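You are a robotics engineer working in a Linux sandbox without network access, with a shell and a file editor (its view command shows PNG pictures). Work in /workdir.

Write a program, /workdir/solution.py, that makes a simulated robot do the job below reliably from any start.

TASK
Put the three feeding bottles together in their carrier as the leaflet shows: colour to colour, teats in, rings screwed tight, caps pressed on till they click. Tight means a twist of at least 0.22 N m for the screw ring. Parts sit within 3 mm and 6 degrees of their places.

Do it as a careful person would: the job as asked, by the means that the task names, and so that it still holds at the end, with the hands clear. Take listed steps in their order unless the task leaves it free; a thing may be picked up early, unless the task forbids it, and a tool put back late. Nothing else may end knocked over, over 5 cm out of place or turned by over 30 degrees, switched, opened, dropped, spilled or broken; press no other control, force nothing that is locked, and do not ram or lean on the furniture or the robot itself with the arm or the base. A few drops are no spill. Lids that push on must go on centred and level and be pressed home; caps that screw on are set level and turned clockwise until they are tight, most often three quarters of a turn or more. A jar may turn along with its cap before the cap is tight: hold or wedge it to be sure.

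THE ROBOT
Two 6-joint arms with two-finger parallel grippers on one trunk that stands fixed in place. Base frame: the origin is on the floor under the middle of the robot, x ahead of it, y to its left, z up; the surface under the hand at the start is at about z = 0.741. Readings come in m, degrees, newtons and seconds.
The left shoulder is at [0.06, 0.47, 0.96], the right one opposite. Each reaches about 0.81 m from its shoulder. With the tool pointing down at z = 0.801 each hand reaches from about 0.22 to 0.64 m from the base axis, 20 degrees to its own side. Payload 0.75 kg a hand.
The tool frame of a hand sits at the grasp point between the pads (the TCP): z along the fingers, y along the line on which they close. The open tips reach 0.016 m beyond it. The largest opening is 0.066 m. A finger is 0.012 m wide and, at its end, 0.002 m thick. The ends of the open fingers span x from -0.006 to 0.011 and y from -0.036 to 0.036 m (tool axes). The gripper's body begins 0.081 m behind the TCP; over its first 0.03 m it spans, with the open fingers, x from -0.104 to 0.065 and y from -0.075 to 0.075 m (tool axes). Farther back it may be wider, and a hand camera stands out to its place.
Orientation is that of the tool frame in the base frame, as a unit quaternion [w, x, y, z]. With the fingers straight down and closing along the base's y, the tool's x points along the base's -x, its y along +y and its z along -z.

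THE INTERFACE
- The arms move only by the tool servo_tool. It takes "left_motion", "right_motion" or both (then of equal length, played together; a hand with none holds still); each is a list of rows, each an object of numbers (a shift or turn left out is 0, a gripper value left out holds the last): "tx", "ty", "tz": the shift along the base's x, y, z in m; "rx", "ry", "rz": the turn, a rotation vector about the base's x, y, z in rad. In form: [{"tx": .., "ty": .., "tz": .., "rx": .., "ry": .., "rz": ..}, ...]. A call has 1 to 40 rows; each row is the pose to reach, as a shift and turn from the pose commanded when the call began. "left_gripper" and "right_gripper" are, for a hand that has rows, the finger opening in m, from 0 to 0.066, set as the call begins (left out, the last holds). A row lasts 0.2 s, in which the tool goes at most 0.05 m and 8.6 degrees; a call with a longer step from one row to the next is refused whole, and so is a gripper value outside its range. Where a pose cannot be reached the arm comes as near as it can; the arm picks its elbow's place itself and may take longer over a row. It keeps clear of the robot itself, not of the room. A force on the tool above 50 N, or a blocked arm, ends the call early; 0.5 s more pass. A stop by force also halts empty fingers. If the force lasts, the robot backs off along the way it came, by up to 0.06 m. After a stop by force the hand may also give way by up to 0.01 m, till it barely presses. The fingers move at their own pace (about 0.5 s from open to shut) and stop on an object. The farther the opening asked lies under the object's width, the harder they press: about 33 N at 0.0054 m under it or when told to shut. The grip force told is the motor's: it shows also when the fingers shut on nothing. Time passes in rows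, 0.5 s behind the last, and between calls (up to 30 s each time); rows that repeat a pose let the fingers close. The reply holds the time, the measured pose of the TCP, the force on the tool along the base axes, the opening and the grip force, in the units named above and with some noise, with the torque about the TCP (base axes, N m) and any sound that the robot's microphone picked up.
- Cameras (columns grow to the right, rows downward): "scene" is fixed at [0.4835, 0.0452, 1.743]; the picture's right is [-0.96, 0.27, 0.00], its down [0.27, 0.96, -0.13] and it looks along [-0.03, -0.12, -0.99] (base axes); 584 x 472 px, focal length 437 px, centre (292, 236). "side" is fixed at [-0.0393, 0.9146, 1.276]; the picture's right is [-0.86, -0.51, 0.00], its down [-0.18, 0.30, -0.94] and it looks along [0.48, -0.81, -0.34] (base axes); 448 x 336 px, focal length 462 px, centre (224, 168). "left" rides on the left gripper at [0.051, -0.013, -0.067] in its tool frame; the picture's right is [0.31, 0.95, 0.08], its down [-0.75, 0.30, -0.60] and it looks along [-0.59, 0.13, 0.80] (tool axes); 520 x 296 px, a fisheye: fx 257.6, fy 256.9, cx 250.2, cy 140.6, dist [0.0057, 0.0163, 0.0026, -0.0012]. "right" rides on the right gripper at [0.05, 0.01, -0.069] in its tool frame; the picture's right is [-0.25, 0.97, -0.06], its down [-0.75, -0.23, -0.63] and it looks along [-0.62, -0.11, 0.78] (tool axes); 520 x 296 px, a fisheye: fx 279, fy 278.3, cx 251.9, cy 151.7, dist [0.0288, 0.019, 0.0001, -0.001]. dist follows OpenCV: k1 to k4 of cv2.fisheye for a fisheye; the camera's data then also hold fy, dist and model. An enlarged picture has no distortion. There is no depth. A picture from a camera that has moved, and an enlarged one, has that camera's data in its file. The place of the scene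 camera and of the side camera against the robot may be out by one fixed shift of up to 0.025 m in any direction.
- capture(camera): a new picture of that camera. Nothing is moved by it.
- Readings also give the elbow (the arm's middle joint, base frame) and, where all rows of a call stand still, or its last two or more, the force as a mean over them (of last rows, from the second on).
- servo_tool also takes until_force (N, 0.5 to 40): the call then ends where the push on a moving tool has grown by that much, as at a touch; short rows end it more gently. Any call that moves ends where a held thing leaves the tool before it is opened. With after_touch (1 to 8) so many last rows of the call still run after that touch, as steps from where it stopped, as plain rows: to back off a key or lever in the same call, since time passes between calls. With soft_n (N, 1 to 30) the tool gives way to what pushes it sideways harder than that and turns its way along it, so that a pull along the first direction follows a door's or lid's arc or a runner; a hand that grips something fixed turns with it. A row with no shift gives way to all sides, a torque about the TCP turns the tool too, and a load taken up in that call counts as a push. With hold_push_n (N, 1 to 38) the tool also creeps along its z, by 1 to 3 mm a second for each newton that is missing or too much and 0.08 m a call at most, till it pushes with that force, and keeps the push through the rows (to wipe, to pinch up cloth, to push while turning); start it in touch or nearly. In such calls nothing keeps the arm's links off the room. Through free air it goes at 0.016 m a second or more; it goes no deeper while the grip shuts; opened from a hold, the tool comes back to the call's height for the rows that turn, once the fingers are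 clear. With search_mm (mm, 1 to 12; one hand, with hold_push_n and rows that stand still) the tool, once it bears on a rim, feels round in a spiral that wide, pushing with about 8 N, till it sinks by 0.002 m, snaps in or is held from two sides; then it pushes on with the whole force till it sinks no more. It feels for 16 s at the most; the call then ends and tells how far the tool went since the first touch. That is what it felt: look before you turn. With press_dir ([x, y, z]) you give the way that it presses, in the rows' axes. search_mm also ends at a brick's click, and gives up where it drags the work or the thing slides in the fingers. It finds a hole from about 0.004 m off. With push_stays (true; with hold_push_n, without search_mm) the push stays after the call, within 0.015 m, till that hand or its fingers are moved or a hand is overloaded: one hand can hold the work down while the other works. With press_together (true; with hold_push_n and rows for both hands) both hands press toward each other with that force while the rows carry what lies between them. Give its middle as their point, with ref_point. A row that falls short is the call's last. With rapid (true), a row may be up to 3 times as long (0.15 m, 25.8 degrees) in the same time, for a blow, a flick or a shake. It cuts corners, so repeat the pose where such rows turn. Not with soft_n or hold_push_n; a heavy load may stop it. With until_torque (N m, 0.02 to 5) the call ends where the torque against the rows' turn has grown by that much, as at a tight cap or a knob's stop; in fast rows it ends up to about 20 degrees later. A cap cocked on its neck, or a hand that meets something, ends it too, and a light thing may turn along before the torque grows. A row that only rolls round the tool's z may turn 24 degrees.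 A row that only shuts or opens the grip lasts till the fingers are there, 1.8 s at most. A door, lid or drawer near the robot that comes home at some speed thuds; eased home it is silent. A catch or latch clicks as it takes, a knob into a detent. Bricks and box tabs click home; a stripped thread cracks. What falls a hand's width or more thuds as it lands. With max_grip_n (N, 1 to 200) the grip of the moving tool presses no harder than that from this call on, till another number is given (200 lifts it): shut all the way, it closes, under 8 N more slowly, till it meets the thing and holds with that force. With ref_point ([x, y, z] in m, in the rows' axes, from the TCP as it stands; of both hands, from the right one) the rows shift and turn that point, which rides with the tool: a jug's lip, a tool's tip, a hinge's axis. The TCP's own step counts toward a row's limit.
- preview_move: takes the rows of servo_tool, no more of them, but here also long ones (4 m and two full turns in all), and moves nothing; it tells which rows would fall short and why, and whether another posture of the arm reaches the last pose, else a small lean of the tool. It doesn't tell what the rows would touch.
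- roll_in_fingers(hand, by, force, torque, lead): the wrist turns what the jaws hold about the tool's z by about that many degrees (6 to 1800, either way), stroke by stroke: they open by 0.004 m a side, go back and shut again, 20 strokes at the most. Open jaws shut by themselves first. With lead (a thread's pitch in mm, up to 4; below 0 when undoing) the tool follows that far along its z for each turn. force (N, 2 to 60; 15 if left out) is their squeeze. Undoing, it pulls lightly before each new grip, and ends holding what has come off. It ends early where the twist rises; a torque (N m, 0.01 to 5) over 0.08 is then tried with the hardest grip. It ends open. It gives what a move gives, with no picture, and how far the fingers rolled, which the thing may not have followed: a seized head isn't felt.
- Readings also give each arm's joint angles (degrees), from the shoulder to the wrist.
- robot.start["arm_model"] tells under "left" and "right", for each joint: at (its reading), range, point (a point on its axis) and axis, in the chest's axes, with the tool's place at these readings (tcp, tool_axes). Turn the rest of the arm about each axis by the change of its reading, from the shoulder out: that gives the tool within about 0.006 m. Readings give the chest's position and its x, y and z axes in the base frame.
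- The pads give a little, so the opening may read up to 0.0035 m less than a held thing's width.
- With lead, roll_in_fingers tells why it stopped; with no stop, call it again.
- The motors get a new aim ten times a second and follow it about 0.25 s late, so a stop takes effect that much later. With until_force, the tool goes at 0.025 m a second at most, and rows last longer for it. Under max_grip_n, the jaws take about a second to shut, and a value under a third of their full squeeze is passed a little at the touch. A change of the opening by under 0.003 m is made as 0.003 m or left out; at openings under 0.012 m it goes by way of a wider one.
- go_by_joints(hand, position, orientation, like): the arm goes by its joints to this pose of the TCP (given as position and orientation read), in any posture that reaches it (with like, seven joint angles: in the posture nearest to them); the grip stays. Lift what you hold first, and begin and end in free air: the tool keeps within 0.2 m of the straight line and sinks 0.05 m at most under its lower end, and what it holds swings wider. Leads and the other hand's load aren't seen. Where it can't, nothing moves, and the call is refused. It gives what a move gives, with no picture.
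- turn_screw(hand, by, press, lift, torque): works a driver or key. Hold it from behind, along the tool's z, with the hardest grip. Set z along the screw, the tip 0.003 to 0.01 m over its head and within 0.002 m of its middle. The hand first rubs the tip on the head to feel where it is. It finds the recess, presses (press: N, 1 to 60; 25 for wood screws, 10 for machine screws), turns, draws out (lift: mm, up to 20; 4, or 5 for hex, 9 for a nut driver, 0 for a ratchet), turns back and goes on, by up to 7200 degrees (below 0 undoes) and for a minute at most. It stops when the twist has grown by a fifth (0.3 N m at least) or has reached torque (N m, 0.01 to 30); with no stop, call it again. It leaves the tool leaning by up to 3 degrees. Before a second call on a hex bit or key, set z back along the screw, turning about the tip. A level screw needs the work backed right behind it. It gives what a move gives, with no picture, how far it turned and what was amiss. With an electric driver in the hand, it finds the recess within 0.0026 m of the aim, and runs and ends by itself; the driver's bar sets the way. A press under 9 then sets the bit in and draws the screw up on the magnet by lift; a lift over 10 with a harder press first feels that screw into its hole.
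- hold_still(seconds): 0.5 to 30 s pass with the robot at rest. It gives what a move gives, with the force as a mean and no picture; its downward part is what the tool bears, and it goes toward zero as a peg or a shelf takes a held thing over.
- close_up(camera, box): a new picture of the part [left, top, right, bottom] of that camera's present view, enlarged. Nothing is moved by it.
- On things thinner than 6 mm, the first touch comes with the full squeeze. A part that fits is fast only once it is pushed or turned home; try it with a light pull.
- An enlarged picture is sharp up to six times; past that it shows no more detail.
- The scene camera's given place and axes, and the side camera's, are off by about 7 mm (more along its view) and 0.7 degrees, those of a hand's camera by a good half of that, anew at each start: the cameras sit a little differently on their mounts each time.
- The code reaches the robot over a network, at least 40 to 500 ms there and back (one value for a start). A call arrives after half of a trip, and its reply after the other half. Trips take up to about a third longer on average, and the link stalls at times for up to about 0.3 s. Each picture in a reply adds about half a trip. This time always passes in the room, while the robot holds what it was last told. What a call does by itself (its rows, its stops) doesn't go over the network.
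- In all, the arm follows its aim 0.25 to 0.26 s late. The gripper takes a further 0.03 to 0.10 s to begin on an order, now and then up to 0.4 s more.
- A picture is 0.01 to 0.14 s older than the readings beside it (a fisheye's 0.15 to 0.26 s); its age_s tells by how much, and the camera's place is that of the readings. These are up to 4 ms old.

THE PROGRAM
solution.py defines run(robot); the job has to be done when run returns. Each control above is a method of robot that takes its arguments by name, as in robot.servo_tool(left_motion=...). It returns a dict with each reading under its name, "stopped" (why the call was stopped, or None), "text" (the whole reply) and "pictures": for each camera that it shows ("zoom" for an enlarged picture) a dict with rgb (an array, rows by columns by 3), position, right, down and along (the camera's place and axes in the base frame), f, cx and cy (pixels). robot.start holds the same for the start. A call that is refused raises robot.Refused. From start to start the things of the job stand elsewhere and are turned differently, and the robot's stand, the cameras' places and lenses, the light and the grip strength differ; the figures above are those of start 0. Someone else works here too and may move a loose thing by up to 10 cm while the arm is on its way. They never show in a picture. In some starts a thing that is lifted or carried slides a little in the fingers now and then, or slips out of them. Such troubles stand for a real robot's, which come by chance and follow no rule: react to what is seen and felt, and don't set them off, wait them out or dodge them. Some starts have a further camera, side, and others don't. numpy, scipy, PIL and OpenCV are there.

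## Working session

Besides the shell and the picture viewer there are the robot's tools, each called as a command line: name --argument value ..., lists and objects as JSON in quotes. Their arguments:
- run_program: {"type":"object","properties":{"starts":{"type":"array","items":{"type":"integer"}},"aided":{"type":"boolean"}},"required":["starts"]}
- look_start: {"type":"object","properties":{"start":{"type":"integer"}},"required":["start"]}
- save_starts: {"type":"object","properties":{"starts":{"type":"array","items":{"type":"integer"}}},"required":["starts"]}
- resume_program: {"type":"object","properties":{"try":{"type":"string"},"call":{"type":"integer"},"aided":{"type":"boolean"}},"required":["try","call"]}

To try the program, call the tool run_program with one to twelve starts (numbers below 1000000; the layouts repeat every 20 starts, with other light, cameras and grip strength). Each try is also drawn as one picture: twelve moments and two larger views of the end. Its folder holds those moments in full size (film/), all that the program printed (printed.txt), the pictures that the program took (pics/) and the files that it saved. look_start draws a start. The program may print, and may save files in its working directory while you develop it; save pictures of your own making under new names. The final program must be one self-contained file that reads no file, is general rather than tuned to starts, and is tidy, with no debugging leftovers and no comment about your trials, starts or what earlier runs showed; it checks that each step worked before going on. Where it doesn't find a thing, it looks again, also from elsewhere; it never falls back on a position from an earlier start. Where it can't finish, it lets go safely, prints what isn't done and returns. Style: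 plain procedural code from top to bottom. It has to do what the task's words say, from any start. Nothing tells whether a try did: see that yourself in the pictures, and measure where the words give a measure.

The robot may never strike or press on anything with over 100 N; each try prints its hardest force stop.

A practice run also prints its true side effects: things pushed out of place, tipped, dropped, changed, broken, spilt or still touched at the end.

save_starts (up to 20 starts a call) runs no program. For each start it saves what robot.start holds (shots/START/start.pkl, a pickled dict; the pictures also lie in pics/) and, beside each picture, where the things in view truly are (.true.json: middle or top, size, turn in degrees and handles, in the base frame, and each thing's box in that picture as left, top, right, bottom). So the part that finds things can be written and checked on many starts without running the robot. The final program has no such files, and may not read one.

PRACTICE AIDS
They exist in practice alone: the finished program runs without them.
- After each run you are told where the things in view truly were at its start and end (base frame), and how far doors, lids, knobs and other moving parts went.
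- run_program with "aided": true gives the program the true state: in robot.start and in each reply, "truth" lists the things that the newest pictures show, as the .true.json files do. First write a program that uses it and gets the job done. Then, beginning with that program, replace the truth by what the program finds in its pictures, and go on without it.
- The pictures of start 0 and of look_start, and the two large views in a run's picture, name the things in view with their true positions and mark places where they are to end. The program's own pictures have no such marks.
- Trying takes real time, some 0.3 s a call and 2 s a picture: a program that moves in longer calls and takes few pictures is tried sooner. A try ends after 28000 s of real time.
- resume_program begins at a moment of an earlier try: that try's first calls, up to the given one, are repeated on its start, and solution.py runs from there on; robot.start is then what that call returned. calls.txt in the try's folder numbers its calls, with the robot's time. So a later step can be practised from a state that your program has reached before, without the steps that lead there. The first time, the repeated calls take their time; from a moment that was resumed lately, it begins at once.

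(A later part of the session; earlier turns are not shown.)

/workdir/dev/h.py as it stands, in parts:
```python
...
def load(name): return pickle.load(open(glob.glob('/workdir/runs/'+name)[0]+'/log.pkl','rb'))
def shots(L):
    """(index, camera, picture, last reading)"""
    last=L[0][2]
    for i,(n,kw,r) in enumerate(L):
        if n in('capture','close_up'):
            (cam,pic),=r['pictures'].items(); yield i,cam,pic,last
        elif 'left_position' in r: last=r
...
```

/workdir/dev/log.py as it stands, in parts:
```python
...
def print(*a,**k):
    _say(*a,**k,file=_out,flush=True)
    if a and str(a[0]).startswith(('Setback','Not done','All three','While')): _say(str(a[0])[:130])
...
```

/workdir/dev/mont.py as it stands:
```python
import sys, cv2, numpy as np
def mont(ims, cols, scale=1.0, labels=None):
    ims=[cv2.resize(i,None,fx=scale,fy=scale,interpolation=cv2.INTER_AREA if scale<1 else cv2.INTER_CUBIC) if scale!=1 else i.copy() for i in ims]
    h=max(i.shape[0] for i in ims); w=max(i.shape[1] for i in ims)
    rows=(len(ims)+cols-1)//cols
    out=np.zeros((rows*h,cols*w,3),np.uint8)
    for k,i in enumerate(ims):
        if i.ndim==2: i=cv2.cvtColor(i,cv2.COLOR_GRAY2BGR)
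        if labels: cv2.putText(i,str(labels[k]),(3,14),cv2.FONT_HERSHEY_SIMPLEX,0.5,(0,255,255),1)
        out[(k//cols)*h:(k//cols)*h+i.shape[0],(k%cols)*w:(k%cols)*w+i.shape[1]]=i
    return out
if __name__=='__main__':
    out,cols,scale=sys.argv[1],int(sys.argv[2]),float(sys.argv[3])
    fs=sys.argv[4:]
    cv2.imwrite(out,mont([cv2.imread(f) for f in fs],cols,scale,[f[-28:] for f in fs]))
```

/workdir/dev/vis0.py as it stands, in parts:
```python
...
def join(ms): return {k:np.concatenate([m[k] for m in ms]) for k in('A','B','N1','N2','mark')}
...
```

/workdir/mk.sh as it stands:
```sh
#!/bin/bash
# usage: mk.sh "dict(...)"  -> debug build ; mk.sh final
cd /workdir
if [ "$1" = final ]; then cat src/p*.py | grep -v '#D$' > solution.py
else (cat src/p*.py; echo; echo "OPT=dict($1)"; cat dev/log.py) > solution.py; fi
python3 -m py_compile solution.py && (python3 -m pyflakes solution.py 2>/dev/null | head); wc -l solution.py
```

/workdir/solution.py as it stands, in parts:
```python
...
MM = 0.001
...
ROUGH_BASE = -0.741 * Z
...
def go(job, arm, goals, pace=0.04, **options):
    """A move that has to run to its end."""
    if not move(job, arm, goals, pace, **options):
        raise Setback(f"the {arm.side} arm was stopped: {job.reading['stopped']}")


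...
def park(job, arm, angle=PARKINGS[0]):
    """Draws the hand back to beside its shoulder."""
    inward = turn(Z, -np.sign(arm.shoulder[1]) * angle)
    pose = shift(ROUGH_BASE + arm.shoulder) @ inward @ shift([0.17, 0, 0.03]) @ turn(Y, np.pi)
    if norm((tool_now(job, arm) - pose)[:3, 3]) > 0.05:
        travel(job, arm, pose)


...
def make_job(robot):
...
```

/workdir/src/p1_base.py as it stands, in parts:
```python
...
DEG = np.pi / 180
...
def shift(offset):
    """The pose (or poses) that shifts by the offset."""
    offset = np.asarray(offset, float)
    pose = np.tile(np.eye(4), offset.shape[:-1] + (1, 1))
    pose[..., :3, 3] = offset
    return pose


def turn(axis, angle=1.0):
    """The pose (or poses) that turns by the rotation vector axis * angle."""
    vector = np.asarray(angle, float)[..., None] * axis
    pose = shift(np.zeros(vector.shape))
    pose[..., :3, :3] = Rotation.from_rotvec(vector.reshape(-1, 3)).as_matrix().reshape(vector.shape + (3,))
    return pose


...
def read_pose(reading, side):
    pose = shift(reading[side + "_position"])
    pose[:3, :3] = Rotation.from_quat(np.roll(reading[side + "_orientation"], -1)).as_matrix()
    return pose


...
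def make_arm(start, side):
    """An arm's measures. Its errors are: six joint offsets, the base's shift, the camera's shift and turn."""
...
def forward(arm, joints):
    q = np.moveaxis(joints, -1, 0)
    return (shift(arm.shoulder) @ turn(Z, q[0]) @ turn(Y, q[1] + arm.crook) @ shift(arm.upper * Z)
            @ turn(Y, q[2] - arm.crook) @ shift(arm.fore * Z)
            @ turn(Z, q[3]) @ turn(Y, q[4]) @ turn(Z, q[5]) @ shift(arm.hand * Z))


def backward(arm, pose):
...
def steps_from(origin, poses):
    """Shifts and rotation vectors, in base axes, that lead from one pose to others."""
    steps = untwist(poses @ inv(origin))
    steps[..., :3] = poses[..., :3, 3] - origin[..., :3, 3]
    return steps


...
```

```bash
cd /workdir && R=runs/024_start103; python3 dev/mont.py v/a.png 3 1 $R/f153.jpg $R/f158.jpg $R/f163.jpg $R/f171.jpg $R/f131.jpg $R/f125.jpg $R/f183.jpg $R/f186.jpg $R/f194.jpg; python3 - <<'EOF'
import pickle,numpy as np
L=pickle.load(open('/workdir/runs/024_start103/log.pkl','rb'))
for i in list(range(185,194))+list(range(155,170)):
    n,kw,r=L[i]
    if n=='servo_tool':
        s='right' if i>170 else 'left'
        print(i,r[s+'_position'],r[s+'_finger_gap'],[(x['name'][-4:],x['centre'],x['tilt']) for x in r.get('truth',[]) if x['name'] in('screw ring','bottle teat') and np.hypot(*(np.array(x['centre'])-r[s+'_position'])[:2])<.04])
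EOF
```

```text
185 [0.2427, -0.0601, 0.8808] 0.0499 [('teat', [0.245, -0.058, 0.856], 0), ('ring', [0.245, -0.058, 0.867], 0)]
187 [0.241, -0.0608, 0.872] 0.0499 [('teat', [0.245, -0.058, 0.856], 0), ('ring', [0.243, -0.059, 0.858], 1)]
188 [0.2432, -0.0605, 0.8767] 0.0499 [('teat', [0.245, -0.058, 0.856], 0), ('ring', [0.246, -0.058, 0.862], 0)]
189 [0.2419, -0.0603, 0.8738] 0.0499 [('teat', [0.245, -0.058, 0.856], 0), ('ring', [0.244, -0.058, 0.859], 1)]
190 [0.2437, -0.0581, 0.8649] 0.0497 [('teat', [0.245, -0.058, 0.856], 1), ('ring', [0.246, -0.055, 0.851], 6)]
191 [0.2436, -0.0585, 0.8646] 0.0658 [('teat', [0.242, -0.058, 0.859], 18)]
192 [0.2363, -0.0743, 0.8966] 0.0658 [('teat', [0.242, -0.058, 0.859], 18)]
193 [0.2379, -0.071, 0.9019] 0.0658 [('teat', [0.242, -0.058, 0.859], 18)]
155 [0.5814, 0.244, 0.7851] 0.035 [('teat', [0.582, 0.244, 0.76], 0)]
156 [0.5843, 0.243, 0.7863] 0.009 [('teat', [0.583, 0.243, 0.761], 1)]
157 [0.5826, 0.2459, 0.8137] 0.0084 [('teat', [0.581, 0.247, 0.788], 1)]
159 [0.3736, 0.1136, 0.9005] 0.0084 [('teat', [0.369, 0.114, 0.875], 6)]
161 [0.3656, 0.0433, 0.9117] 0.0084 [('teat', [0.361, 0.044, 0.887], 8)]
162 [0.3634, 0.0439, 0.8953] 0.0084 [('teat', [0.359, 0.045, 0.87], 8)]
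164 [0.3657, 0.0456, 0.8912] 0.0084 [('teat', [0.361, 0.046, 0.866], 8)]
165 [0.3633, 0.0428, 0.889] 0.0084 [('teat', [0.358, 0.044, 0.864], 8)]
166 [0.3634, 0.046, 0.8875] 0.0084 [('teat', [0.358, 0.047, 0.863], 8)]
167 [0.3646, 0.0431, 0.8843] 0.0084 [('teat', [0.359, 0.045, 0.859], 12)]
168 [0.3638, 0.0438, 0.8842] 0.0352 [('teat', [0.363, 0.045, 0.858], 21)]
169 [0.3644, 0.0551, 0.9137] 0.0352 [('teat', [0.363, 0.045, 0.858], 21)]
```

View /workdir/v/a.png

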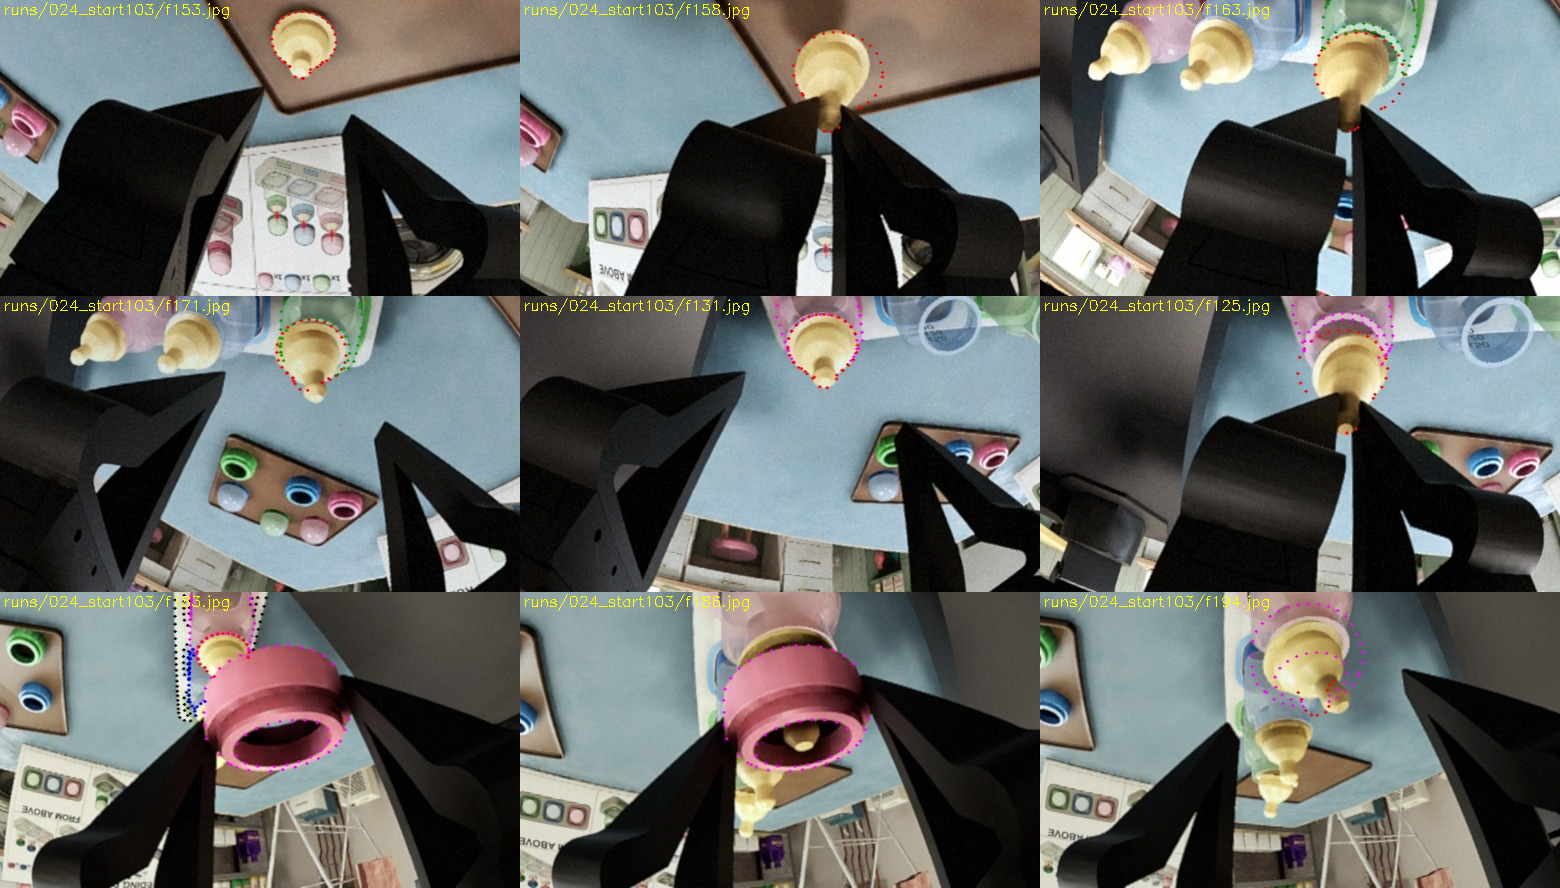

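```bash
cd /workdir && cat > dev/jl.py <<'EOF'
from h import *
def track(L,side):
    arm=make_arm(L[0][2],side); cmd=read_pose(L[0][2],side); out=[]
    for i,(n,kw,r) in enumerate(L):
        if n=='servo_tool' and side+'_motion' in kw:
            rows=np.array([[x.get(k,0) for k in('tx','ty','tz','rx','ry','rz')] for x in kw[side+'_motion']])
            P=turn(rows[:,3:])@shift(-cmd[:3,3])@cmd; P[:,:3,3]=cmd[:3,3]+rows[:,:3]
            q0=backward(arm,cmd); cmd=P[-1]
            if r['stopped']: cmd=read_pose(r,side)
            q=backward(arm,read_pose(r,side))
            wrench=np.r_[r.get(side+'_mean force',r[side+'_wrist_force']),r[side+'_torque']]
            w=forward(arm,q+1e-5*np.eye(7,6))@shift(-arm.hand*Z)
            out.append(Record(i=i,rows=np.vstack([q0,backward(arm,P)]),cmd=backward(arm,cmd),q=q,tau=-(steps_from(w[6],w[:6])/1e-5)@wrench,stopped=bool(r['stopped']),t=r['t'],arm=arm,gap=r[side+'_finger_gap']))
    return out
if __name__=='__main__':
    L=load(sys.argv[1]); T=track(L,sys.argv[2]); a,b=map(int,sys.argv[3:5])
    np.set_printoptions(formatter={'float':lambda x:'%5.2f'%x})
    for p,c in zip(T,T[1:]):
        if a<=c.i<=b: print(c.i,'n%2d'%(len(c.rows)-1),'dc',((c.cmd-p.cmd)/DEG)[:5],'dq',((c.q-p.q)/DEG)[:5],'lead',((c.cmd-c.q)/DEG)[:5],'tau',c.tau[:5])
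EOF
python3 dev/jl.py 024_start103 left 132 168; python3 dev/jl.py 024_start103 right 173 191
```

```text
132 n16 dc [44.21  0.65 14.45 -3.57 -8.90] dq [43.75  0.48 14.57 -3.25 -8.68] lead [ 0.01  0.66 -1.11  0.60  0.13] tau [ 0.02  1.41 -0.15  0.06 -0.06]
134 n 7 dc [ 0.15  3.89  0.06 -0.13 -4.44] dq [ 0.36  3.96 -0.06 -0.54 -4.23] lead [-0.21  0.60 -0.99  1.02 -0.08] tau [ 0.19  0.45 -0.77  0.04 -0.16]
135 n 6 dc [-0.47  2.91 -0.60  0.66 -2.28] dq [-0.24  2.66 -0.59  0.59 -2.31] lead [-0.44  0.86 -1.00  1.09 -0.05] tau [-0.09  0.88 -0.40  0.02 -0.15]
136 n 3 dc [ 0.16  0.10  0.99 -0.48 -0.06] dq [ 0.01  0.16  0.49 -0.00 -0.18] lead [-0.29  0.79 -0.49  0.61  0.07] tau [-0.09  0.94  0.58  0.03  0.17]
137 n 3 dc [ 0.11 -0.76 -0.94 -0.21  0.12] dq [-0.02  0.05 -0.19 -0.42 -0.05] lead [-0.16 -0.02 -1.25  0.82  0.25] tau [ 0.13 -0.25 -0.53  0.04  0.08]
138 n 1 dc [ 0.00  0.00  0.00  0.00  0.00] dq [-0.00 -0.02 -0.20  0.04  0.10] lead [-0.16  0.01 -1.05  0.79  0.15] tau [-0.04 -0.44 -0.45  0.02 -0.15]
139 n 6 dc [-0.00 -4.10 -0.54 -0.01  3.99] dq [-0.06 -3.11 -0.31  0.09  3.68] lead [-0.10 -0.98 -1.28  0.68  0.46] tau [ 0.05 -1.81 -0.70  0.02  0.13]
141 n15 dc [-29.16 -9.72 -1.34  0.83 11.62] dq [-28.75 -11.12 -1.98  0.54 12.27] lead [-0.52  0.42 -0.63  0.98 -0.19] tau [-0.14  0.72 -0.81  0.02  0.12]
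143 n 8 dc [-6.47  7.98 -12.60  0.99  4.40] dq [-6.51  8.13 -12.74  0.97  4.71] lead [-0.48  0.27 -0.50  0.99 -0.51] tau [-0.31  1.25 -0.35 -0.05 -0.17]
144 n 6 dc [-0.02  0.79  2.53  0.17 -2.99] dq [-0.00  0.63  2.10  0.00 -3.23] lead [-0.49  0.43 -0.06  1.16 -0.26] tau [-0.12  0.69  0.49  0.02 -0.17]
146 n 4 dc [-0.30 -0.02  0.84  0.97 -1.17] dq [-0.25  0.36  0.33  0.76 -0.64] lead [-0.54  0.05  0.45  1.37 -0.79] tau [ 0.03  1.08  0.76  0.07 -0.17]
147 n 6 dc [-0.05  0.42  1.44  0.26 -2.20] dq [-0.16  0.34  1.15  0.59 -2.01] lead [-0.42  0.13  0.74  1.04 -0.97] tau [ 0.16  2.30  1.11  0.05 -0.20]
148 n 1 dc [ 0.00  0.00  0.00  0.00  0.00] dq [ 0.05  0.00 -0.01 -0.29  0.01] lead [-0.47  0.13  0.75  1.32 -0.98] tau [ 0.07  0.14  0.27 -0.07 -0.04]
149 n 7 dc [-0.18 -5.12 -1.78 -0.17  5.31] dq [-0.26 -3.17 -1.19  0.36  4.93] lead [-0.39 -1.82  0.16  0.80 -0.61] tau [ 0.10 -2.06 -0.70  0.06  0.16]
150 n 4 dc [-0.07  0.02 -0.84 -0.02  0.90] dq [ 0.02 -0.12 -0.79 -0.24  1.06] lead [-0.48 -1.68  0.11  1.02 -0.77] tau [ 0.28 -1.89 -0.95 -0.04  0.19]
152 n16 dc [41.87  7.85  6.41 -4.98 -19.98] dq [41.59  5.61  7.42 -4.98 -20.74] lead [-0.20  0.55 -0.90  1.02 -0.01] tau [ 0.83  1.43 -0.56 -0.08  0.02]
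154 n 7 dc [-0.45  4.96 -2.46 -0.04 -1.86] dq [-0.32  4.98 -2.24  0.12 -1.58] lead [-0.34  0.54 -1.12  0.85 -0.29] tau [-0.15  0.61 -0.82 -0.00 -0.19]
155 n 6 dc [ 0.27  3.24 -1.86 -0.19 -1.85] dq [ 0.07  3.21 -1.80 -0.56 -2.00] lead [-0.14  0.57 -1.18  1.21 -0.14] tau [-0.43  0.78 -0.67 -0.06 -0.15]
156 n 1 dc [ 0.00  0.00  0.00  0.00  0.00] dq [ 0.07  0.18 -0.52 -0.22 -0.15] lead [-0.21  0.39 -0.66  1.43  0.01] tau [-0.03  0.92 -0.22 -0.04 -0.02]
157 n 6 dc [ 0.00 -4.67 -0.44  0.33  3.92] dq [-0.03 -2.94 -0.32  1.08  3.79] lead [-0.18 -1.34 -0.79  0.69  0.15] tau [ 0.26 -1.88 -0.48  0.01  0.16]
159 n14 dc [-22.02 -21.17 19.92 -10.22  7.41] dq [-21.62 -21.27 19.10 -10.54  7.92] lead [-0.58 -1.24  0.03  1.02 -0.36] tau [ 0.25 -1.71  0.16 -0.06  0.07]
161 n 8 dc [-6.29 10.11 -17.33  1.77  8.45] dq [-6.39  8.53 -16.48  1.69  7.88] lead [-0.48  0.34 -0.82  1.10  0.21] tau [ 0.59  0.79 -0.54  0.03  0.17]
162 n 6 dc [ 0.12  1.11  2.19 -0.54 -2.38] dq [-0.09  1.13  1.29 -0.34 -1.65] lead [-0.27  0.33  0.08  0.90 -0.52] tau [-0.03  1.07  0.82 -0.08 -0.15]
164 n 4 dc [ 0.25  0.18  0.71 -0.14 -1.21] dq [ 0.30  0.20  0.48 -0.03 -0.78] lead [-0.32  0.30  0.31  0.79 -0.95] tau [ 0.29  0.90  0.54 -0.08 -0.17]
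165 n 3 dc [-0.51 -0.35  0.27 -0.11 -0.46] dq [-0.41  0.16  0.20 -0.02 -0.62] lead [-0.42 -0.21  0.37  0.70 -0.79] tau [ 0.22 -0.01  0.28 -0.01 -0.16]
166 n 4 dc [ 0.46 -1.36  0.14 -0.09  0.40] dq [ 0.31 -0.17  0.58 -0.24 -0.04] lead [-0.27 -1.40 -0.07  0.85 -0.35] tau [ 0.48 -1.73  0.53 -0.08 -0.02]
167 n 5 dc [-0.40  2.34  0.28 -0.04 -1.67] dq [-0.07  0.16  0.52 -0.28 -1.73] lead [-0.59  0.78 -0.30  1.09 -0.29] tau [-0.10  2.52  0.79  0.01 -0.18]
168 n 1 dc [ 0.00  0.00  0.00  0.00  0.00] dq [-0.02  0.03 -0.07  0.05  0.40] lead [-0.57  0.75 -0.23  1.04 -0.69] tau [-0.22  0.09 -0.50  0.05  0.13]
173 n19 dc [-26.08 84.88 -73.96  6.39 -33.71] dq [-25.08 84.85 -72.32  7.29 -33.76] lead [ 0.17  0.19 -0.73 -1.48 -0.57] tau [-0.02  0.66 -0.95 -0.04  0.16]
175 n 7 dc [ 0.45  5.06 -3.48  0.52 -2.79] dq [ 0.19  4.96 -3.04  0.48 -3.21] lead [ 0.43  0.29 -1.17 -1.44 -0.15] tau [-0.14  1.52 -0.49  0.05  0.03]
176 n 6 dc [ 0.18  4.14 -4.40 -0.35  1.02] dq [ 0.18  3.97 -4.09 -0.25  0.92] lead [ 0.43  0.46 -1.47 -1.54 -0.05] tau [-0.17  0.73 -0.90  0.03  0.10]
177 n 3 dc [ 0.00  0.13 -0.15  0.16 -0.69] dq [ 0.02  0.20 -0.38  0.07 -0.89] lead [ 0.42  0.39 -1.23 -1.45  0.15] tau [-0.01  0.51  0.09  0.01 -0.21]
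178 n 4 dc [-0.07 -0.43  0.81  0.05  0.91] dq [-0.00  0.04  0.03  0.00  1.03] lead [ 0.35 -0.08 -0.46 -1.41  0.04] tau [-0.23  0.63  0.47  0.06  0.18]
179 n 1 dc [ 0.00  0.00  0.00  0.00  0.00] dq [-0.04  0.07  0.03  0.23  0.12] lead [ 0.39 -0.15 -0.49 -1.64 -0.08] tau [-0.10  2.00  1.17  0.12 -0.01]
180 n 6 dc [ 0.00 -4.71 -0.31 -0.42  3.03] dq [ 0.02 -3.09 -0.19 -0.47  2.99] lead [ 0.38 -1.77 -0.62 -1.58 -0.05] tau [-0.38 -2.70 -0.71 -0.00  0.18]
182 n20 dc [40.34 -58.42 62.43 -6.73 -2.40] dq [39.93 -59.61 61.38 -6.44 -1.73] lead [ 0.78 -0.57  0.43 -1.87 -0.71] tau [-0.04 -1.10  0.71 -0.08 -0.19]
184 n 8 dc [-6.48 15.75 -8.40  3.47 -6.99] dq [-6.10 14.77 -7.44  3.38 -6.53] lead [ 0.40  0.41 -0.54 -1.79 -1.17] tau [ 0.05  0.62 -1.14  0.07 -0.18]
185 n 8 dc [-0.01  3.42  3.45  0.42 -6.82] dq [-0.04  3.07  2.71  0.57 -6.82] lead [ 0.44  0.75  0.20 -1.94 -1.16] tau [-0.18  0.68  0.60  0.03 -0.15]
187 n 4 dc [ 0.19  0.76  0.13  0.16 -0.43] dq [-0.07  0.98  0.46  1.27 -0.88] lead [ 0.69  0.54 -0.14 -3.05 -0.71] tau [ 0.17  0.60  0.11  0.02  0.21]
188 n 4 dc [ 0.23 -1.68 -0.97 -1.38  0.55] dq [ 0.19 -0.49 -0.31 -2.06  0.36] lead [ 0.74 -0.65 -0.80 -2.36 -0.53] tau [ 0.30 -1.58 -1.12 -0.07  0.13]
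189 n 4 dc [-0.34  1.76 -0.02  1.29  0.06] dq [-0.15  0.46 -0.15  1.37  0.27] lead [ 0.55  0.64 -0.67 -2.44 -0.73] tau [-0.10  0.94 -0.70  0.03  0.15]
190 n 6 dc [ 0.34  1.51  1.65 -0.38 -2.98] dq [ 0.03  1.18  0.63  0.17 -2.72] lead [ 0.86  0.98  0.35 -3.00 -0.99] tau [ 0.02  2.75  1.38  0.06 -0.22]
191 n 1 dc [ 0.00  0.00  0.00  0.00  0.00] dq [ 0.04 -0.01  0.07 -0.25 -0.01] lead [ 0.82  0.99  0.28 -2.75 -0.98] tau [ 0.08  0.16 -0.12 -0.05  0.19]
```

```bash
cd /workdir && cat > /tmp/a.py <<'EOF'
import sys; sys.path.insert(0,'dev')
from h import *
import collections
for d in sorted(glob.glob('runs/0*'))[:30]:
    if not os.path.exists(d+'/log.pkl'): print(d,os.listdir(d)[:8]); continue
    L=pickle.load(open(d+'/log.pkl','rb'))
    try:
        last=L[0][2]; S=collections.defaultdict(list)
        for n,kw,r in L[1:]:
            if 'left_position' not in r: continue
            for s in('left','right'):
                m=kw.get(s+'_motion')
                k='idle' if m is None else 'zero' if max(abs(v) for x in m for v in list(x.values())+[0])==0 else None
                if k=='zero' and s+'_gripper' in kw: k='grip'
                if k: S[k].append(norm(np.array(r[s+'_position'])-last[s+'_position'])*1000)
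            last=r
        print(d,len(L),{k:(len(v),np.percentile(v,[50,90]).round(1)) for k,v in S.items()})
    except Exception as e: print(d,e)
EOF
python3 /tmp/a.py | cut -c1-200; cat dev/rows.py
```

```text
runs/002_start0 ['film', 'calls.txt', 'solution.py', 'printed.txt', 'pics', 'film.png']
runs/003_start0 163 {'idle': (96, array([0. , 0.1])), 'grip': (11, array([0.3, 0.9]))}
runs/005_start0 24 {'idle': (16, array([0. , 0.2])), 'grip': (2, array([1.1, 1.9]))}
runs/006_start0 80 {'idle': (57, array([0., 0.])), 'grip': (7, array([1.2, 6.3]))}
runs/007_start0 53 {'idle': (8, array([0. , 0.3]))}
runs/007_start1 53 {'idle': (8, array([0. , 0.4]))}
runs/007_start2 53 {'idle': (8, array([0. , 0.1]))}
runs/008_start1 36 {}
runs/009_start1 33 {}
runs/010_start0 163 {'idle': (243, array([0., 0.])), 'zero': (2, array([0.1, 0.2]))}
runs/011_start0 25 {'idle': (18, array([0. , 0.1])), 'grip': (2, array([1.4, 2.1])), 'zero': (1, array([8.1, 8.1]))}
runs/012_start0 28 {'idle': (27, array([0., 0.])), 'grip': (4, array([1.9, 3.9]))}
runs/013_start0 4 {'idle': (4, array([ 1.7, 10.8]))}
runs/014_start0 24 {'idle': (24, array([0. , 0.1])), 'grip': (3, array([4.4, 8.9]))}
runs/015_start0 28 {'idle': (20, array([0., 0.])), 'grip': (1, array([1., 1.])), 'zero': (8, array([1.5, 6.5]))}
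runs/016_start100 5 {'idle': (2, array([0.1, 0.1]))}
runs/016_start101 5 {'idle': (2, array([0.1, 0.2]))}
runs/016_start102 6 {'idle': (2, array([0.3, 0.3]))}
runs/016_start16 5 {'idle': (2, array([0. , 0.1]))}
runs/017_start100 42 {'idle': (20, array([0. , 0.1]))}
runs/017_start101 42 {'idle': (20, array([0. , 0.1]))}
runs/017_start102 42 {'idle': (20, array([0. , 0.1]))}
runs/017_start103 42 {'idle': (20, array([0. , 0.1]))}
runs/017_start104 42 {'idle': (20, array([0. , 0.1]))}
runs/017_start105 42 {'idle': (20, array([0. , 0.1]))}
runs/017_start106 42 {'idle': (20, array([0. , 0.1]))}
runs/017_start107 42 {'idle': (20, array([0. , 0.1]))}
runs/017_start108 42 {'idle': (20, array([0. , 0.2]))}
runs/017_start109 42 {'idle': (20, array([0. , 0.1]))}
runs/017_start110 42 {'idle': (20, array([0. , 0.1]))}
from h import *
L=load(sys.argv[1]); base=int(sys.argv[4]) if len(sys.argv)>4 else 0
for i in range(int(sys.argv[2]),min(int(sys.argv[3]),len(L)+base)):
    n,k,r=L[i-base]
    if n!='servo_tool': continue
    side='left' if 'left_motion' in k else 'right'; M=np.array([list(x.values()) for x in k[side+'_motion']])*np.repeat([1000,57.3],3)
    print(i,side[0],len(M),'last',M[-1].round(),'maxz %.0f'%M[:,2].max(),'pos',(np.array(r[side+'_position'])*1000).round(1),'F',r[side+'_wrist_force'],'T',r[side+'_torque'],'gap',r[side+'_finger_gap'],r[side+'_grip_force'])
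```

```bash
cd /workdir && cat > /tmp/exp.py <<'EOF'

def _run(robot):
    job = make_job(robot)
    for arm in job.arms:
        park(job, arm)
    for arm in job.arms:
        s=np.sign(arm.shoulder[1])
        go(job,arm,[shift(ROUGH_BASE+arm.shoulder)@turn(Z,-s*20*DEG)@shift([0.52,0,0.06])@turn(Y,np.pi-10*DEG)])
    def step(v,n=1):
        rows=[dict(tx=v[0]*MM*(k+1)/n,ty=v[1]*MM*(k+1)/n,tz=v[2]*MM*(k+1)/n) for k in range(n)]
        robot.servo_tool(left_motion=rows,right_motion=rows)
    step((0,0,-15),3)
    for k in range(8): step((0,0,0))
    for k in range(5): step((0,0,0),6)
    for k in range(12): step((0,0,-1))
    for k in range(6): step((0,0,-5),3)
    for k in range(6): step((1,0,0))
    for k in range(10): step((-1,0,0))
    for k in range(6): step((0,1,0))
    for k in range(8): step((0,-1,0))
EOF
./mk.sh "" && cat /tmp/exp.py >> solution.py
```

```text
1637 solution.py
```

run_program --starts '[103]' --aided true

```text
start 103: the program ran to its end; ended at 69 s after 67 calls; force stops 0; side effects: none; picture: runs/025_start103/film.png
truly, at the start (base frame, m): bottle carrier middle [0.55, 0.026, 0.753], turned 40.0 degrees; feeding bottle middle [0.433, 0.304, 0.788], turned -177.0 degrees; bottle teat middle [0.458, 0.211, 0.76], turned 135.0 degrees; feeding bottle middle [0.569, 0.357, 0.788], turned 140.0 degrees; bottle teat middle [0.509, 0.229, 0.76], turned -129.0 degrees; feeding bottle middle [0.499, 0.334, 0.788], turned -106.0 degrees; bottle teat middle [0.582, 0.244, 0.76], turned 12.0 degrees; screw ring middle [0.6, -0.12, 0.749], turned -9.0 degrees; teat cap middle [0.629, -0.207, 0.758], turned 177.0 degrees; screw ring middle [0.539, -0.153, 0.749], turned -100.0 degrees; teat cap middle [0.486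, -0.265, 0.758], turned 164.0 degrees; screw ring middle [0.444, -0.194, 0.749], turned 137.0 degrees; teat cap middle [0.579, -0.259, 0.758], turned -80.0 degrees; bottle drying tray middle [0.509, 0.288, 0.741], turned -78.0 degrees; ring drying tray middle [0.551, -0.209, 0.741], turned -67.0 degrees
truly, at the end (base frame, m): bottle carrier middle [0.55, 0.026, 0.753], turned 40.0 degrees; feeding bottle middle [0.433, 0.304, 0.788], turned -177.0 degrees; bottle teat middle [0.458, 0.211, 0.76], turned 135.0 degrees; feeding bottle middle [0.569, 0.357, 0.788], turned 140.0 degrees; bottle teat middle [0.509, 0.229, 0.76], turned -129.0 degrees; feeding bottle middle [0.499, 0.334, 0.788], turned -106.0 degrees; bottle teat middle [0.582, 0.244, 0.76], turned 12.0 degrees; screw ring middle [0.6, -0.12, 0.749], turned -9.0 degrees; teat cap middle [0.629, -0.207, 0.758], turned 177.0 degrees; screw ring middle [0.539, -0.153, 0.749], turned -100.0 degrees; teat cap middle [0.486, -0.265, 0.758], turned 164.0 degrees; screw ring middle [0.444, -0.194, 0.749], turned 137.0 degrees; teat cap middle [0.579, -0.259, 0.758], turned -80.0 degrees; bottle drying tray middle [0.509, 0.288, 0.741], turned -78.0 degrees; ring drying tray middle [0.551, -0.209, 0.741], turned -67.0 degrees; leaflet middle [0.798, 0.08, 0.868], turned -84.0 degrees
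cpu 1 s, calls 68
```

```bash
cd /workdir; cat > /tmp/a.py <<'EOF'
import sys; sys.path.insert(0,'dev')
from jl import *
L=load('025_start103'); np.set_printoptions(formatter={'float':lambda x:'%5.2f'%x})
A,B=[[c for c in track(L,s) if c.i>=5] for s in('left','right')]
for k,(a,b) in enumerate(zip(A,B)):
    x=L[a.i][1]['left_motion'][-1]
    print('%2d %2.0f %2.0f %2.0f'%(a.i,*[v*1000 for v in x.values()]),*[' '.join('%4.1f'%v for v in ((forward(c.arm,c.q)-forward(c.arm,c.cmd)-forward(c.arm,c0.q)+forward(c.arm,c0.cmd))[:3,3]*1000))+' |'+' '.join('%5.2f'%v for v in ((c.cmd-c.q-c0.cmd+c0.q)/DEG)[:5])+' ||' for c,c0 in((a,A[0]),(b,B[0]))],a.tau[:5])
EOF
python3 /tmp/a.py
```

```text
 5  0  0 -15  0.0  0.0  0.0 | 0.00  0.00  0.00 -0.00  0.00 ||  0.0  0.0  0.0 | 0.00  0.00  0.00 -0.00  0.00 || [-0.15  0.22  0.42 -0.01 -0.14]
 6  0  0  0 -0.0  0.0 -0.1 | 0.00  0.00 -0.02 -0.00  0.02 || -0.1 -0.0 -0.4 |-0.00  0.02 -0.11  0.00  0.09 || [-0.06  0.54  0.58  0.04 -0.14]
 7  0  0  0 -0.0  0.0 -0.1 | 0.00  0.00 -0.02 -0.00  0.02 || -0.1 -0.0 -0.5 |-0.00  0.02 -0.13  0.00  0.11 || [-0.04  0.58  0.60  0.01 -0.15]
 8  0  0  0 -0.0  0.0 -0.1 | 0.00  0.00 -0.02 -0.00  0.02 || -0.1 -0.0 -0.5 |-0.00  0.02 -0.13  0.00  0.11 || [-0.07  0.49  0.56  0.04 -0.16]
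 9  0  0  0 -0.0  0.0 -0.1 | 0.00  0.00 -0.02 -0.00  0.02 || -0.1 -0.0 -0.5 |-0.00  0.02 -0.13  0.00  0.11 || [-0.05  0.51  0.56  0.04 -0.11]
10  0  0  0 -0.0  0.0 -0.1 | 0.00  0.00 -0.02 -0.00  0.02 || -0.1 -0.0 -0.5 |-0.00  0.02 -0.13  0.00  0.11 || [ 0.27  0.61  0.60  0.00 -0.12]
11  0  0  0 -0.0  0.0 -0.1 | 0.00  0.00 -0.02 -0.00  0.02 || -0.1 -0.0 -0.5 |-0.00  0.02 -0.13  0.00  0.11 || [ 0.16  0.62  0.55 -0.03 -0.16]
12  0  0  0 -0.0  0.0 -0.1 | 0.00  0.00 -0.02 -0.00  0.02 || -0.1 -0.0 -0.5 |-0.00  0.02 -0.13  0.00  0.11 || [ 0.06  0.46  0.52 -0.00 -0.14]
13  0  0  0 -0.0  0.0 -0.1 | 0.00  0.00 -0.02 -0.00  0.02 || -0.1 -0.0 -0.5 |-0.00  0.02 -0.13  0.00  0.11 || [ 0.07  0.49  0.52 -0.02 -0.13]
14  0  0  0 -0.0  0.0 -0.1 | 0.00  0.00 -0.02 -0.00  0.02 || -0.1 -0.0 -0.5 |-0.00  0.02 -0.13  0.00  0.11 || [ 0.01  0.61  0.62  0.01 -0.14]
15  0  0  0 -0.0  0.0 -0.1 | 0.00  0.00 -0.02 -0.00  0.02 || -0.1 -0.0 -0.5 |-0.00  0.02 -0.13  0.00  0.11 || [ 0.01  0.43  0.50 -0.00 -0.17]
16  0  0  0 -0.0  0.0 -0.1 | 0.00  0.00 -0.02 -0.00  0.02 || -0.1 -0.0 -0.5 |-0.00  0.02 -0.13  0.00  0.11 || [ 0.09  0.61  0.59 -0.01 -0.14]
17  0  0  0 -0.0  0.0 -0.1 | 0.00  0.00 -0.02 -0.00  0.02 || -0.1 -0.0 -0.5 |-0.00  0.02 -0.13  0.00  0.11 || [ 0.13  0.55  0.57 -0.03 -0.13]
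18  0  0  0 -0.0  0.0 -0.1 | 0.00  0.00 -0.02 -0.00  0.02 || -0.1 -0.0 -0.5 |-0.00  0.02 -0.13  0.00  0.11 || [ 0.14  0.57  0.53 -0.01 -0.16]
19  0  0 -1  0.1  0.0  0.9 |-0.00 -0.02  0.21  0.00 -0.19 ||  0.3  0.1  0.6 |-0.01  0.02  0.07  0.02  0.02 || [ 0.05  0.79  0.65  0.00 -0.16]
20  0  0 -1  0.1 -0.1  1.1 | 0.01 -0.03  0.26 -0.00 -0.23 ||  0.4  0.5  1.5 |-0.06  0.05  0.17  0.05 -0.00 || [-0.02  0.57  0.58 -0.01 -0.20]
21  0  0 -1 -0.5  0.1 -0.3 | 0.00  0.03 -0.10  0.02 -0.05 ||  0.8  0.6  2.6 |-0.06  0.05  0.38  0.07 -0.09 || [ 0.11  0.56  0.20  0.00 -0.16]
22  0  0 -1 -0.2  0.1 -0.4 |-0.00  0.06 -0.17  0.00  0.11 ||  0.5  0.4  0.8 |-0.03 -0.05  0.22  0.02 -0.06 || [ 0.26  0.25  0.42  0.01 -0.12]
23  0  0 -1 -0.4  0.1 -0.1 | 0.01  0.11 -0.19  0.00  0.09 ||  0.7  0.5  1.8 |-0.04 -0.01  0.33  0.05 -0.10 || [-0.05 -0.01  0.23 -0.02 -0.17]
24  0  0 -1 -0.8  0.2 -1.0 | 0.00  0.11 -0.36  0.02  0.14 ||  0.7  0.4  0.7 |-0.04  0.00  0.10  0.05  0.12 || [ 0.24  0.31  0.50 -0.01 -0.14]
25  0  0 -1 -0.8  0.2 -0.0 | 0.00  0.12 -0.18  0.02 -0.05 ||  0.9  0.5  1.8 |-0.05  0.05  0.23  0.08  0.06 || [-0.01  0.75  0.12 -0.01 -0.14]
26  0  0 -1 -0.1 -0.1  1.0 |-0.03  0.05  0.11  0.12 -0.14 ||  1.0  0.3  2.4 |-0.02  0.05  0.35  0.07 -0.05 || [-0.18  1.28  0.69 -0.02 -0.15]
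27  0  0 -1 -0.1  0.0  1.4 |-0.04  0.06  0.17  0.13 -0.21 ||  1.0 -0.0  2.0 | 0.01  0.07  0.23  0.06  0.04 || [-0.25  0.53  0.57 -0.02 -0.13]
28  0  0 -1 -0.0  0.0  2.0 |-0.05  0.04  0.31  0.13 -0.33 ||  0.4 -0.2  0.7 | 0.03  0.03  0.07  0.02  0.01 || [-0.05  0.80  0.80 -0.01 -0.17]
29  0  0 -1  0.3 -0.2  2.0 |-0.03  0.06  0.28  0.10 -0.20 ||  0.7 -0.0  1.6 | 0.01  0.05  0.20  0.04 -0.02 || [-0.04  1.00  0.71 -0.01 -0.20]
30  0  0 -1  0.3 -0.2  3.0 |-0.03  0.06  0.45  0.10 -0.39 ||  1.1  0.2  2.7 |-0.01  0.04  0.41  0.06 -0.11 || [-0.04  0.46  0.39 -0.02 -0.16]
31  0  0 -5  0.0  0.1  2.2 |-0.05  0.17  0.14  0.11 -0.17 ||  1.2 -0.2  2.3 | 0.04  0.06  0.30  0.05 -0.02 || [-0.05  0.85  0.35 -0.03 -0.18]
32  0  0 -5 -0.1 -0.1  2.9 |-0.02  0.19  0.23  0.11 -0.29 ||  1.3 -0.4  3.1 | 0.07  0.08  0.43  0.04 -0.17 || [ 0.08  0.88  0.61 -0.00 -0.12]
33  0  0 -5 -0.6 -0.2  2.0 | 0.01  0.29 -0.11  0.11 -0.05 ||  1.0 -0.6  2.9 | 0.07  0.25  0.09  0.06  0.11 || [-0.08  0.71  0.60  0.02 -0.15]
34  0  0 -5 -0.7  0.2  3.0 |-0.03  0.38 -0.05  0.12 -0.19 ||  1.1 -0.5  3.0 | 0.06  0.24  0.14  0.06  0.08 || [ 0.06  0.96  0.84 -0.02 -0.13]
35  0  0 -5 -0.1  0.0  2.7 |-0.03  0.33 -0.04  0.10 -0.04 ||  0.5 -0.5  3.0 | 0.05  0.29  0.07  0.03 -0.02 || [-0.14  0.62  0.41 -0.01 -0.17]
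36  0  0 -5 -0.0 -0.1  2.4 |-0.03  0.22  0.09  0.12 -0.18 || -0.2 -1.0  2.4 | 0.07  0.46 -0.33  0.02  0.21 || [ 0.15  0.89  0.50  0.06 -0.09]
37  1  0  0 -1.1 -0.1  0.6 | 0.06  0.30 -0.37  0.01  0.07 || -1.1 -0.9 -0.4 | 0.05  0.31 -0.58 -0.03  0.26 || [ 0.12  1.14  0.29  0.00 -0.07]
38  1  0  0 -2.2  0.0 -1.5 | 0.07  0.31 -0.76  0.06  0.23 || -2.1 -0.9 -0.5 | 0.01  0.51 -0.93 -0.02  0.41 || [ 0.50  0.67 -0.39  0.00  0.01]
39  1  0  0 -3.2  0.0 -1.6 | 0.11  0.51 -1.12  0.05  0.38 || -2.7 -0.7 -2.7 |-0.07  0.38 -1.11  0.07  0.48 || [-0.04  0.86 -0.22  0.03 -0.04]
40  1  0  0 -3.3 -0.2 -2.4 | 0.14  0.50 -1.25  0.03  0.52 || -2.2 -0.7 -2.6 |-0.06  0.36 -1.08  0.09  0.57 || [-0.09  1.02 -0.63 -0.01  0.10]
41  1  0  0 -2.8  1.2 -2.6 |-0.03  0.49 -1.28  0.05  0.56 || -2.1 -0.8 -2.2 |-0.04  0.36 -1.00  0.08  0.50 || [ 0.08  1.06 -0.55  0.02  0.13]
42  1  0  0 -3.1  1.0 -2.4 | 0.00  0.55 -1.33  0.05  0.56 || -2.5 -0.9 -2.5 |-0.05  0.45 -1.20  0.10  0.61 || [-0.16  0.95 -0.59 -0.04  0.18]
43 -1  0  0 -2.1  1.0 -2.4 |-0.04  0.34 -0.99  0.05  0.42 || -1.5 -0.9 -2.5 |-0.01  0.24 -0.86  0.09  0.48 || [ 0.01  0.92 -0.29 -0.03  0.09]
44 -1  0  0 -1.1  1.0 -2.4 |-0.08  0.13 -0.65  0.06  0.29 || -0.5 -0.9 -2.5 | 0.03  0.03 -0.52  0.08  0.34 || [ 0.13  0.88 -0.36 -0.03  0.10]
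45 -1  0  0 -0.1  1.0 -2.4 |-0.12 -0.07 -0.31  0.07  0.16 ||  0.5 -0.9 -2.6 | 0.07 -0.18 -0.19  0.07  0.23 || [ 0.16  0.53  0.44  0.04 -0.01]
46 -1  0  0  0.0  1.4 -4.5 |-0.18 -0.29 -0.34  0.12  0.17 ||  1.5 -0.9 -2.6 | 0.11 -0.38  0.14  0.06  0.10 || [ 0.07 -0.35  0.60 -0.06 -0.12]
47 -1  0  0  0.6  1.4 -6.6 |-0.21 -0.47 -0.44  0.13  0.46 ||  1.9 -1.0 -3.4 | 0.15 -0.56  0.30  0.04  0.01 || [-0.35 -0.99  0.43 -0.05 -0.12]
48 -1  0  0  1.2  1.7 -7.5 |-0.27 -0.68 -0.26  0.16  0.38 ||  1.1 -1.6 -6.6 | 0.18 -0.87  0.25  0.04 -0.22 || [-0.22 -1.05  0.54 -0.05 -0.11]
49 -1  0  0  0.4  2.2 -10.8 |-0.32 -0.84 -0.60  0.23  0.53 ||  1.6 -1.9 -8.7 | 0.24 -1.09  0.23  0.01 -0.08 || [-0.23 -1.88  0.18 -0.03 -0.15]
50 -1  0  0  1.4  2.0 -10.8 |-0.34 -1.05 -0.25  0.23  0.40 ||  1.0 -2.4 -11.7 | 0.28 -1.20 -0.15 -0.03  0.18 || [ 0.69 -1.64  0.33 -0.03 -0.15]
51 -1  0  0  0.4  2.0 -13.4 |-0.32 -1.10 -0.65  0.28  0.62 ||  1.9 -2.4 -11.9 | 0.33 -1.39  0.11 -0.05  0.10 || [ 0.10 -2.36  0.14 -0.07 -0.17]
52 -1  0  0  0.3  2.0 -13.7 |-0.32 -1.09 -0.73  0.29  0.69 ||  1.9 -2.9 -11.2 | 0.38 -1.33  0.14 -0.06  0.01 || [-0.14 -1.80  0.61 -0.06 -0.16]
53  0  1  0 -0.5  1.0 -12.6 |-0.17 -0.97 -0.73  0.26  0.56 ||  1.5 -2.2 -11.0 | 0.24 -1.31  0.15  0.08 -0.04 || [ 0.29 -1.74  0.50 -0.03 -0.10]
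54  0  1  0 -0.6  0.0 -12.6 |-0.06 -1.02 -0.64  0.24  0.53 ||  1.5 -3.2 -11.0 | 0.35 -1.23  0.03  0.06  0.01 || [ 0.29 -1.82  0.12 -0.05 -0.07]
55  0  1  0 -1.1 -0.5 -13.0 | 0.07 -0.98 -0.78  0.09  0.61 ||  1.1 -3.5 -11.4 | 0.37 -1.14 -0.20  0.05  0.15 || [-0.10 -1.97  0.35 -0.02 -0.14]
56  0  1  0 -1.1 -0.1 -12.9 | 0.02 -1.03 -0.67  0.12  0.43 ||  0.5 -2.4 -11.2 | 0.23 -1.09 -0.24  0.07  0.14 || [-0.09 -1.87  0.46 -0.03 -0.16]
57  0  1  0 -1.1 -1.0 -12.9 | 0.12 -1.10 -0.56  0.10  0.39 ||  0.4 -3.4 -11.3 | 0.33 -1.00 -0.41  0.05  0.22 || [-0.35 -1.62  0.63 -0.01 -0.14]
58  0  1  0 -1.2 -0.5 -13.1 | 0.07 -1.05 -0.68  0.10  0.46 || -0.0 -3.0 -11.1 | 0.27 -0.93 -0.48  0.06  0.24 || [-0.03 -1.90  0.39 -0.06 -0.13]
59  0 -1  0 -1.1  0.6 -13.1 |-0.06 -0.99 -0.78  0.13  0.50 || -0.0 -1.9 -11.0 | 0.15 -1.02 -0.33  0.08  0.16 || [ 0.13 -1.70  0.34 -0.05 -0.12]
60  0 -1  0 -1.1  1.7 -13.1 |-0.18 -0.91 -0.91  0.15  0.55 ||  0.1 -0.9 -11.0 | 0.05 -1.11 -0.17  0.10  0.10 || [ 0.07 -1.70  0.40 -0.07 -0.14]
61  0 -1  0 -1.1  2.7 -13.1 |-0.30 -0.84 -1.02  0.17  0.60 ||  0.1 -0.1 -11.0 |-0.04 -1.17 -0.07  0.11  0.06 || [ 0.03 -1.13  0.18 -0.02 -0.03]
62  0 -1  0 -1.3  2.8 -13.2 |-0.30 -0.79 -1.11  0.17  0.65 || -0.2  0.6 -11.5 |-0.13 -1.19 -0.15  0.12  0.15 || [ 0.12 -1.80 -0.73 -0.03  0.02]
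63  0 -1  0 -1.8  2.7 -13.2 |-0.27 -0.70 -1.27  0.17  0.71 || -0.5  1.2 -11.9 |-0.21 -1.19 -0.22  0.15  0.21 || [ 0.14 -1.23 -0.50 -0.01  0.05]
64  0 -1  0 -2.4  2.2 -13.2 |-0.19 -0.62 -1.41  0.16  0.76 ||  0.3 -0.3 -11.9 |-0.01 -1.24 -0.14  0.12  0.18 || [ 0.05 -1.60 -0.74 -0.02  0.06]
65  0 -1  0 -1.5  2.8 -11.7 |-0.36 -0.43 -1.46  0.36  1.01 ||  1.0 -0.6 -12.3 |-0.00 -1.38  0.03  0.24  0.14 || [-0.37 -0.65 -0.79  0.03  0.14]
66  0 -1  0 -1.9  2.0 -11.4 |-0.26 -0.47 -1.32  0.37  0.80 ||  1.1 -0.0 -12.3 |-0.06 -1.45  0.13  0.25  0.10 || [-0.05 -0.70 -0.81 -0.02  0.15]
```

```bash
cd /workdir && grep -h -E "====|held teat|gap [0-9]\.|miss|Setb|fit teat " runs/024_start101/out.txt runs/024_start102/out.txt | sed -n '/teat/p;/gap/p' | cut -c1-120; python3 - <<'EOF'
import sys; sys.path.insert(0,'dev')
from h import *
ims=[]
for run,idx in(('024_start103',(120,125,158,163)),('024_start101',(166,))):
    L=load(run); S={i:p for i,c,p,r in shots(L)}
    for i in idx:
        i=max(k for k in S if k<=i and S[k]['rgb'].shape[0]==296)
        ims.append(cv2.resize(S[i]['rgb'][10:160,235:385,::-1],None,fx=2,fy=2,interpolation=cv2.INTER_CUBIC))
cv2.imwrite('v/a.png',np.hstack(ims))
EOF
```

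```text
   ring 0.90#1 0.89#0 0.88#2 next 0.00   teat 0.97#2 0.97#1 0.97#0 next 0.00   bottle 0.86#0 0.85#6 0.78#4 next 0.33   c
==== pink teat call 116 t 224
    #118 fit teat sup 0.82 share 0.64 d[-0.4  0.1  0.   0.   0.   0. ] E[-0.2  0.3 -0.2] tilt 0/0
      gap 8.2 force 15
    #125 fit held teat sup 0.29 share 0.49 d[ 0.   0.1 -0.3 -0.3  0.   0.1] E[-0.3  0.7  0.3] tilt 1/0
    #127 fit held teat sup 0.27 share 0.49 d[ 0.   0.  -0.2 -0.3 -0.2  0.2] E[-0.7  1.4  0.2] tilt 0/0
    #130 fit held teat sup 0.26 share 0.49 d[ 0.2 -0.  -0.1  0.  -0.3 -0. ] E[-0.8  1.3  0. ] tilt 1/0
    #136 fit teat sup 0.81 share 0.65 d[-0.5  0.1  1.  -0.1  0.   0. ] E[-1.2  1.6  0.9] tilt 0/0
==== blue teat call 136 t 254
    #138 fit teat sup 0.71 share 0.75 d[ 0.2 -0.6  0.   0.   0.  -0. ] E[ 0.5 -0.6 -0.2] tilt 0/0
      gap 8.6 force 16
    #143 fit held teat sup 0.30 share 0.56 d[-2.1  2.1  0.7 -5.3 -3.   5.7] E[2.9 1.6 0.2] tilt 1/8
    #145 fit held teat sup 0.37 share 0.57 d[-0.4  0.2  0.6 -0.6 -1.2  0.6] E[ 3.9  0.6 -0.7] tilt 8/1
    #148 fit held teat sup 0.37 share 0.54 d[-0.1 -0.1 -0.  -0.4 -0.9  0.5] E[ 4.8  0.5 -0.1] tilt 9/1
    #155 fit teat sup 0.45 share 0.63 d[ 0.9 -1.5  2.1 -1.2  3.8  0. ] E[-2.5  0.2 -0.4] tilt 30/4
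==== green teat call 155 t 284
    #157 fit teat sup 0.86 share 0.67 d[-0.1  0.2  0.   0.   0.  -0. ] E[ 0.1  0.3 -0.2] tilt 0/0
      gap 7.8 force 15
    #164 fit held teat sup 0.22 share 0.54 d[-0.6  0.3 -0.4 -0.4  0.   0.2] E[-0.6  1.4  0.6] tilt 1/1
Setback: the green teat doesn't sit in the fingers as it should
    #165 fit held teat sup 0.14 share 0.44 d[-0.7  1.5  0.8 -4.1 -1.4  1.5] E[1.8 2.  0.2] tilt 1/5
   ring 0.95#2 0.94#1 0.91#0 next 0.00   teat 0.98#0 0.98#2 0.98#1 next 0.00   bottle 0.83#1 0.82#6 0.81#0 next 0.28   c
==== pink teat call 117 t 234
    #119 fit teat sup 0.80 share 0.68 d[-1.2 -0.2  0.   0.   0.   0. ] E[-0.1  0.4  0.1] tilt 0/0
      gap 9.6 force 11
    #124 fit held teat sup 0.44 share 0.47 d[-0.5 -0.5  0.8  3.  -2.9 -1.6] E[ 0.2 -1.6 -1.8] tilt 1/4
    #126 fit held teat sup 0.43 share 0.50 d[-0.   0.1 -0.1  0.3 -0.3 -0.2] E[-0.8  0.1 -0.3] tilt 4/0
    #129 fit held teat sup 0.29 share 0.47 d[-0.3  0.5  0.3 -1.5 -0.9  0.8] E[ 0.9 -0.5  0.1] tilt 5/2
    #136 fit teat sup 0.83 share 0.65 d[-0.2  0.6  1.2  0.6  0.6 -0. ] E[0.5 0.2 1.1] tilt 0/1
==== blue teat call 136 t 266
    #138 fit teat sup 0.01 share 0.70 d[0.3 0.8 0.  0.  0.  0. ] E[-45.4 -34.7   0.1] tilt 0/0
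Setback: the blue teat isn't where it was
```

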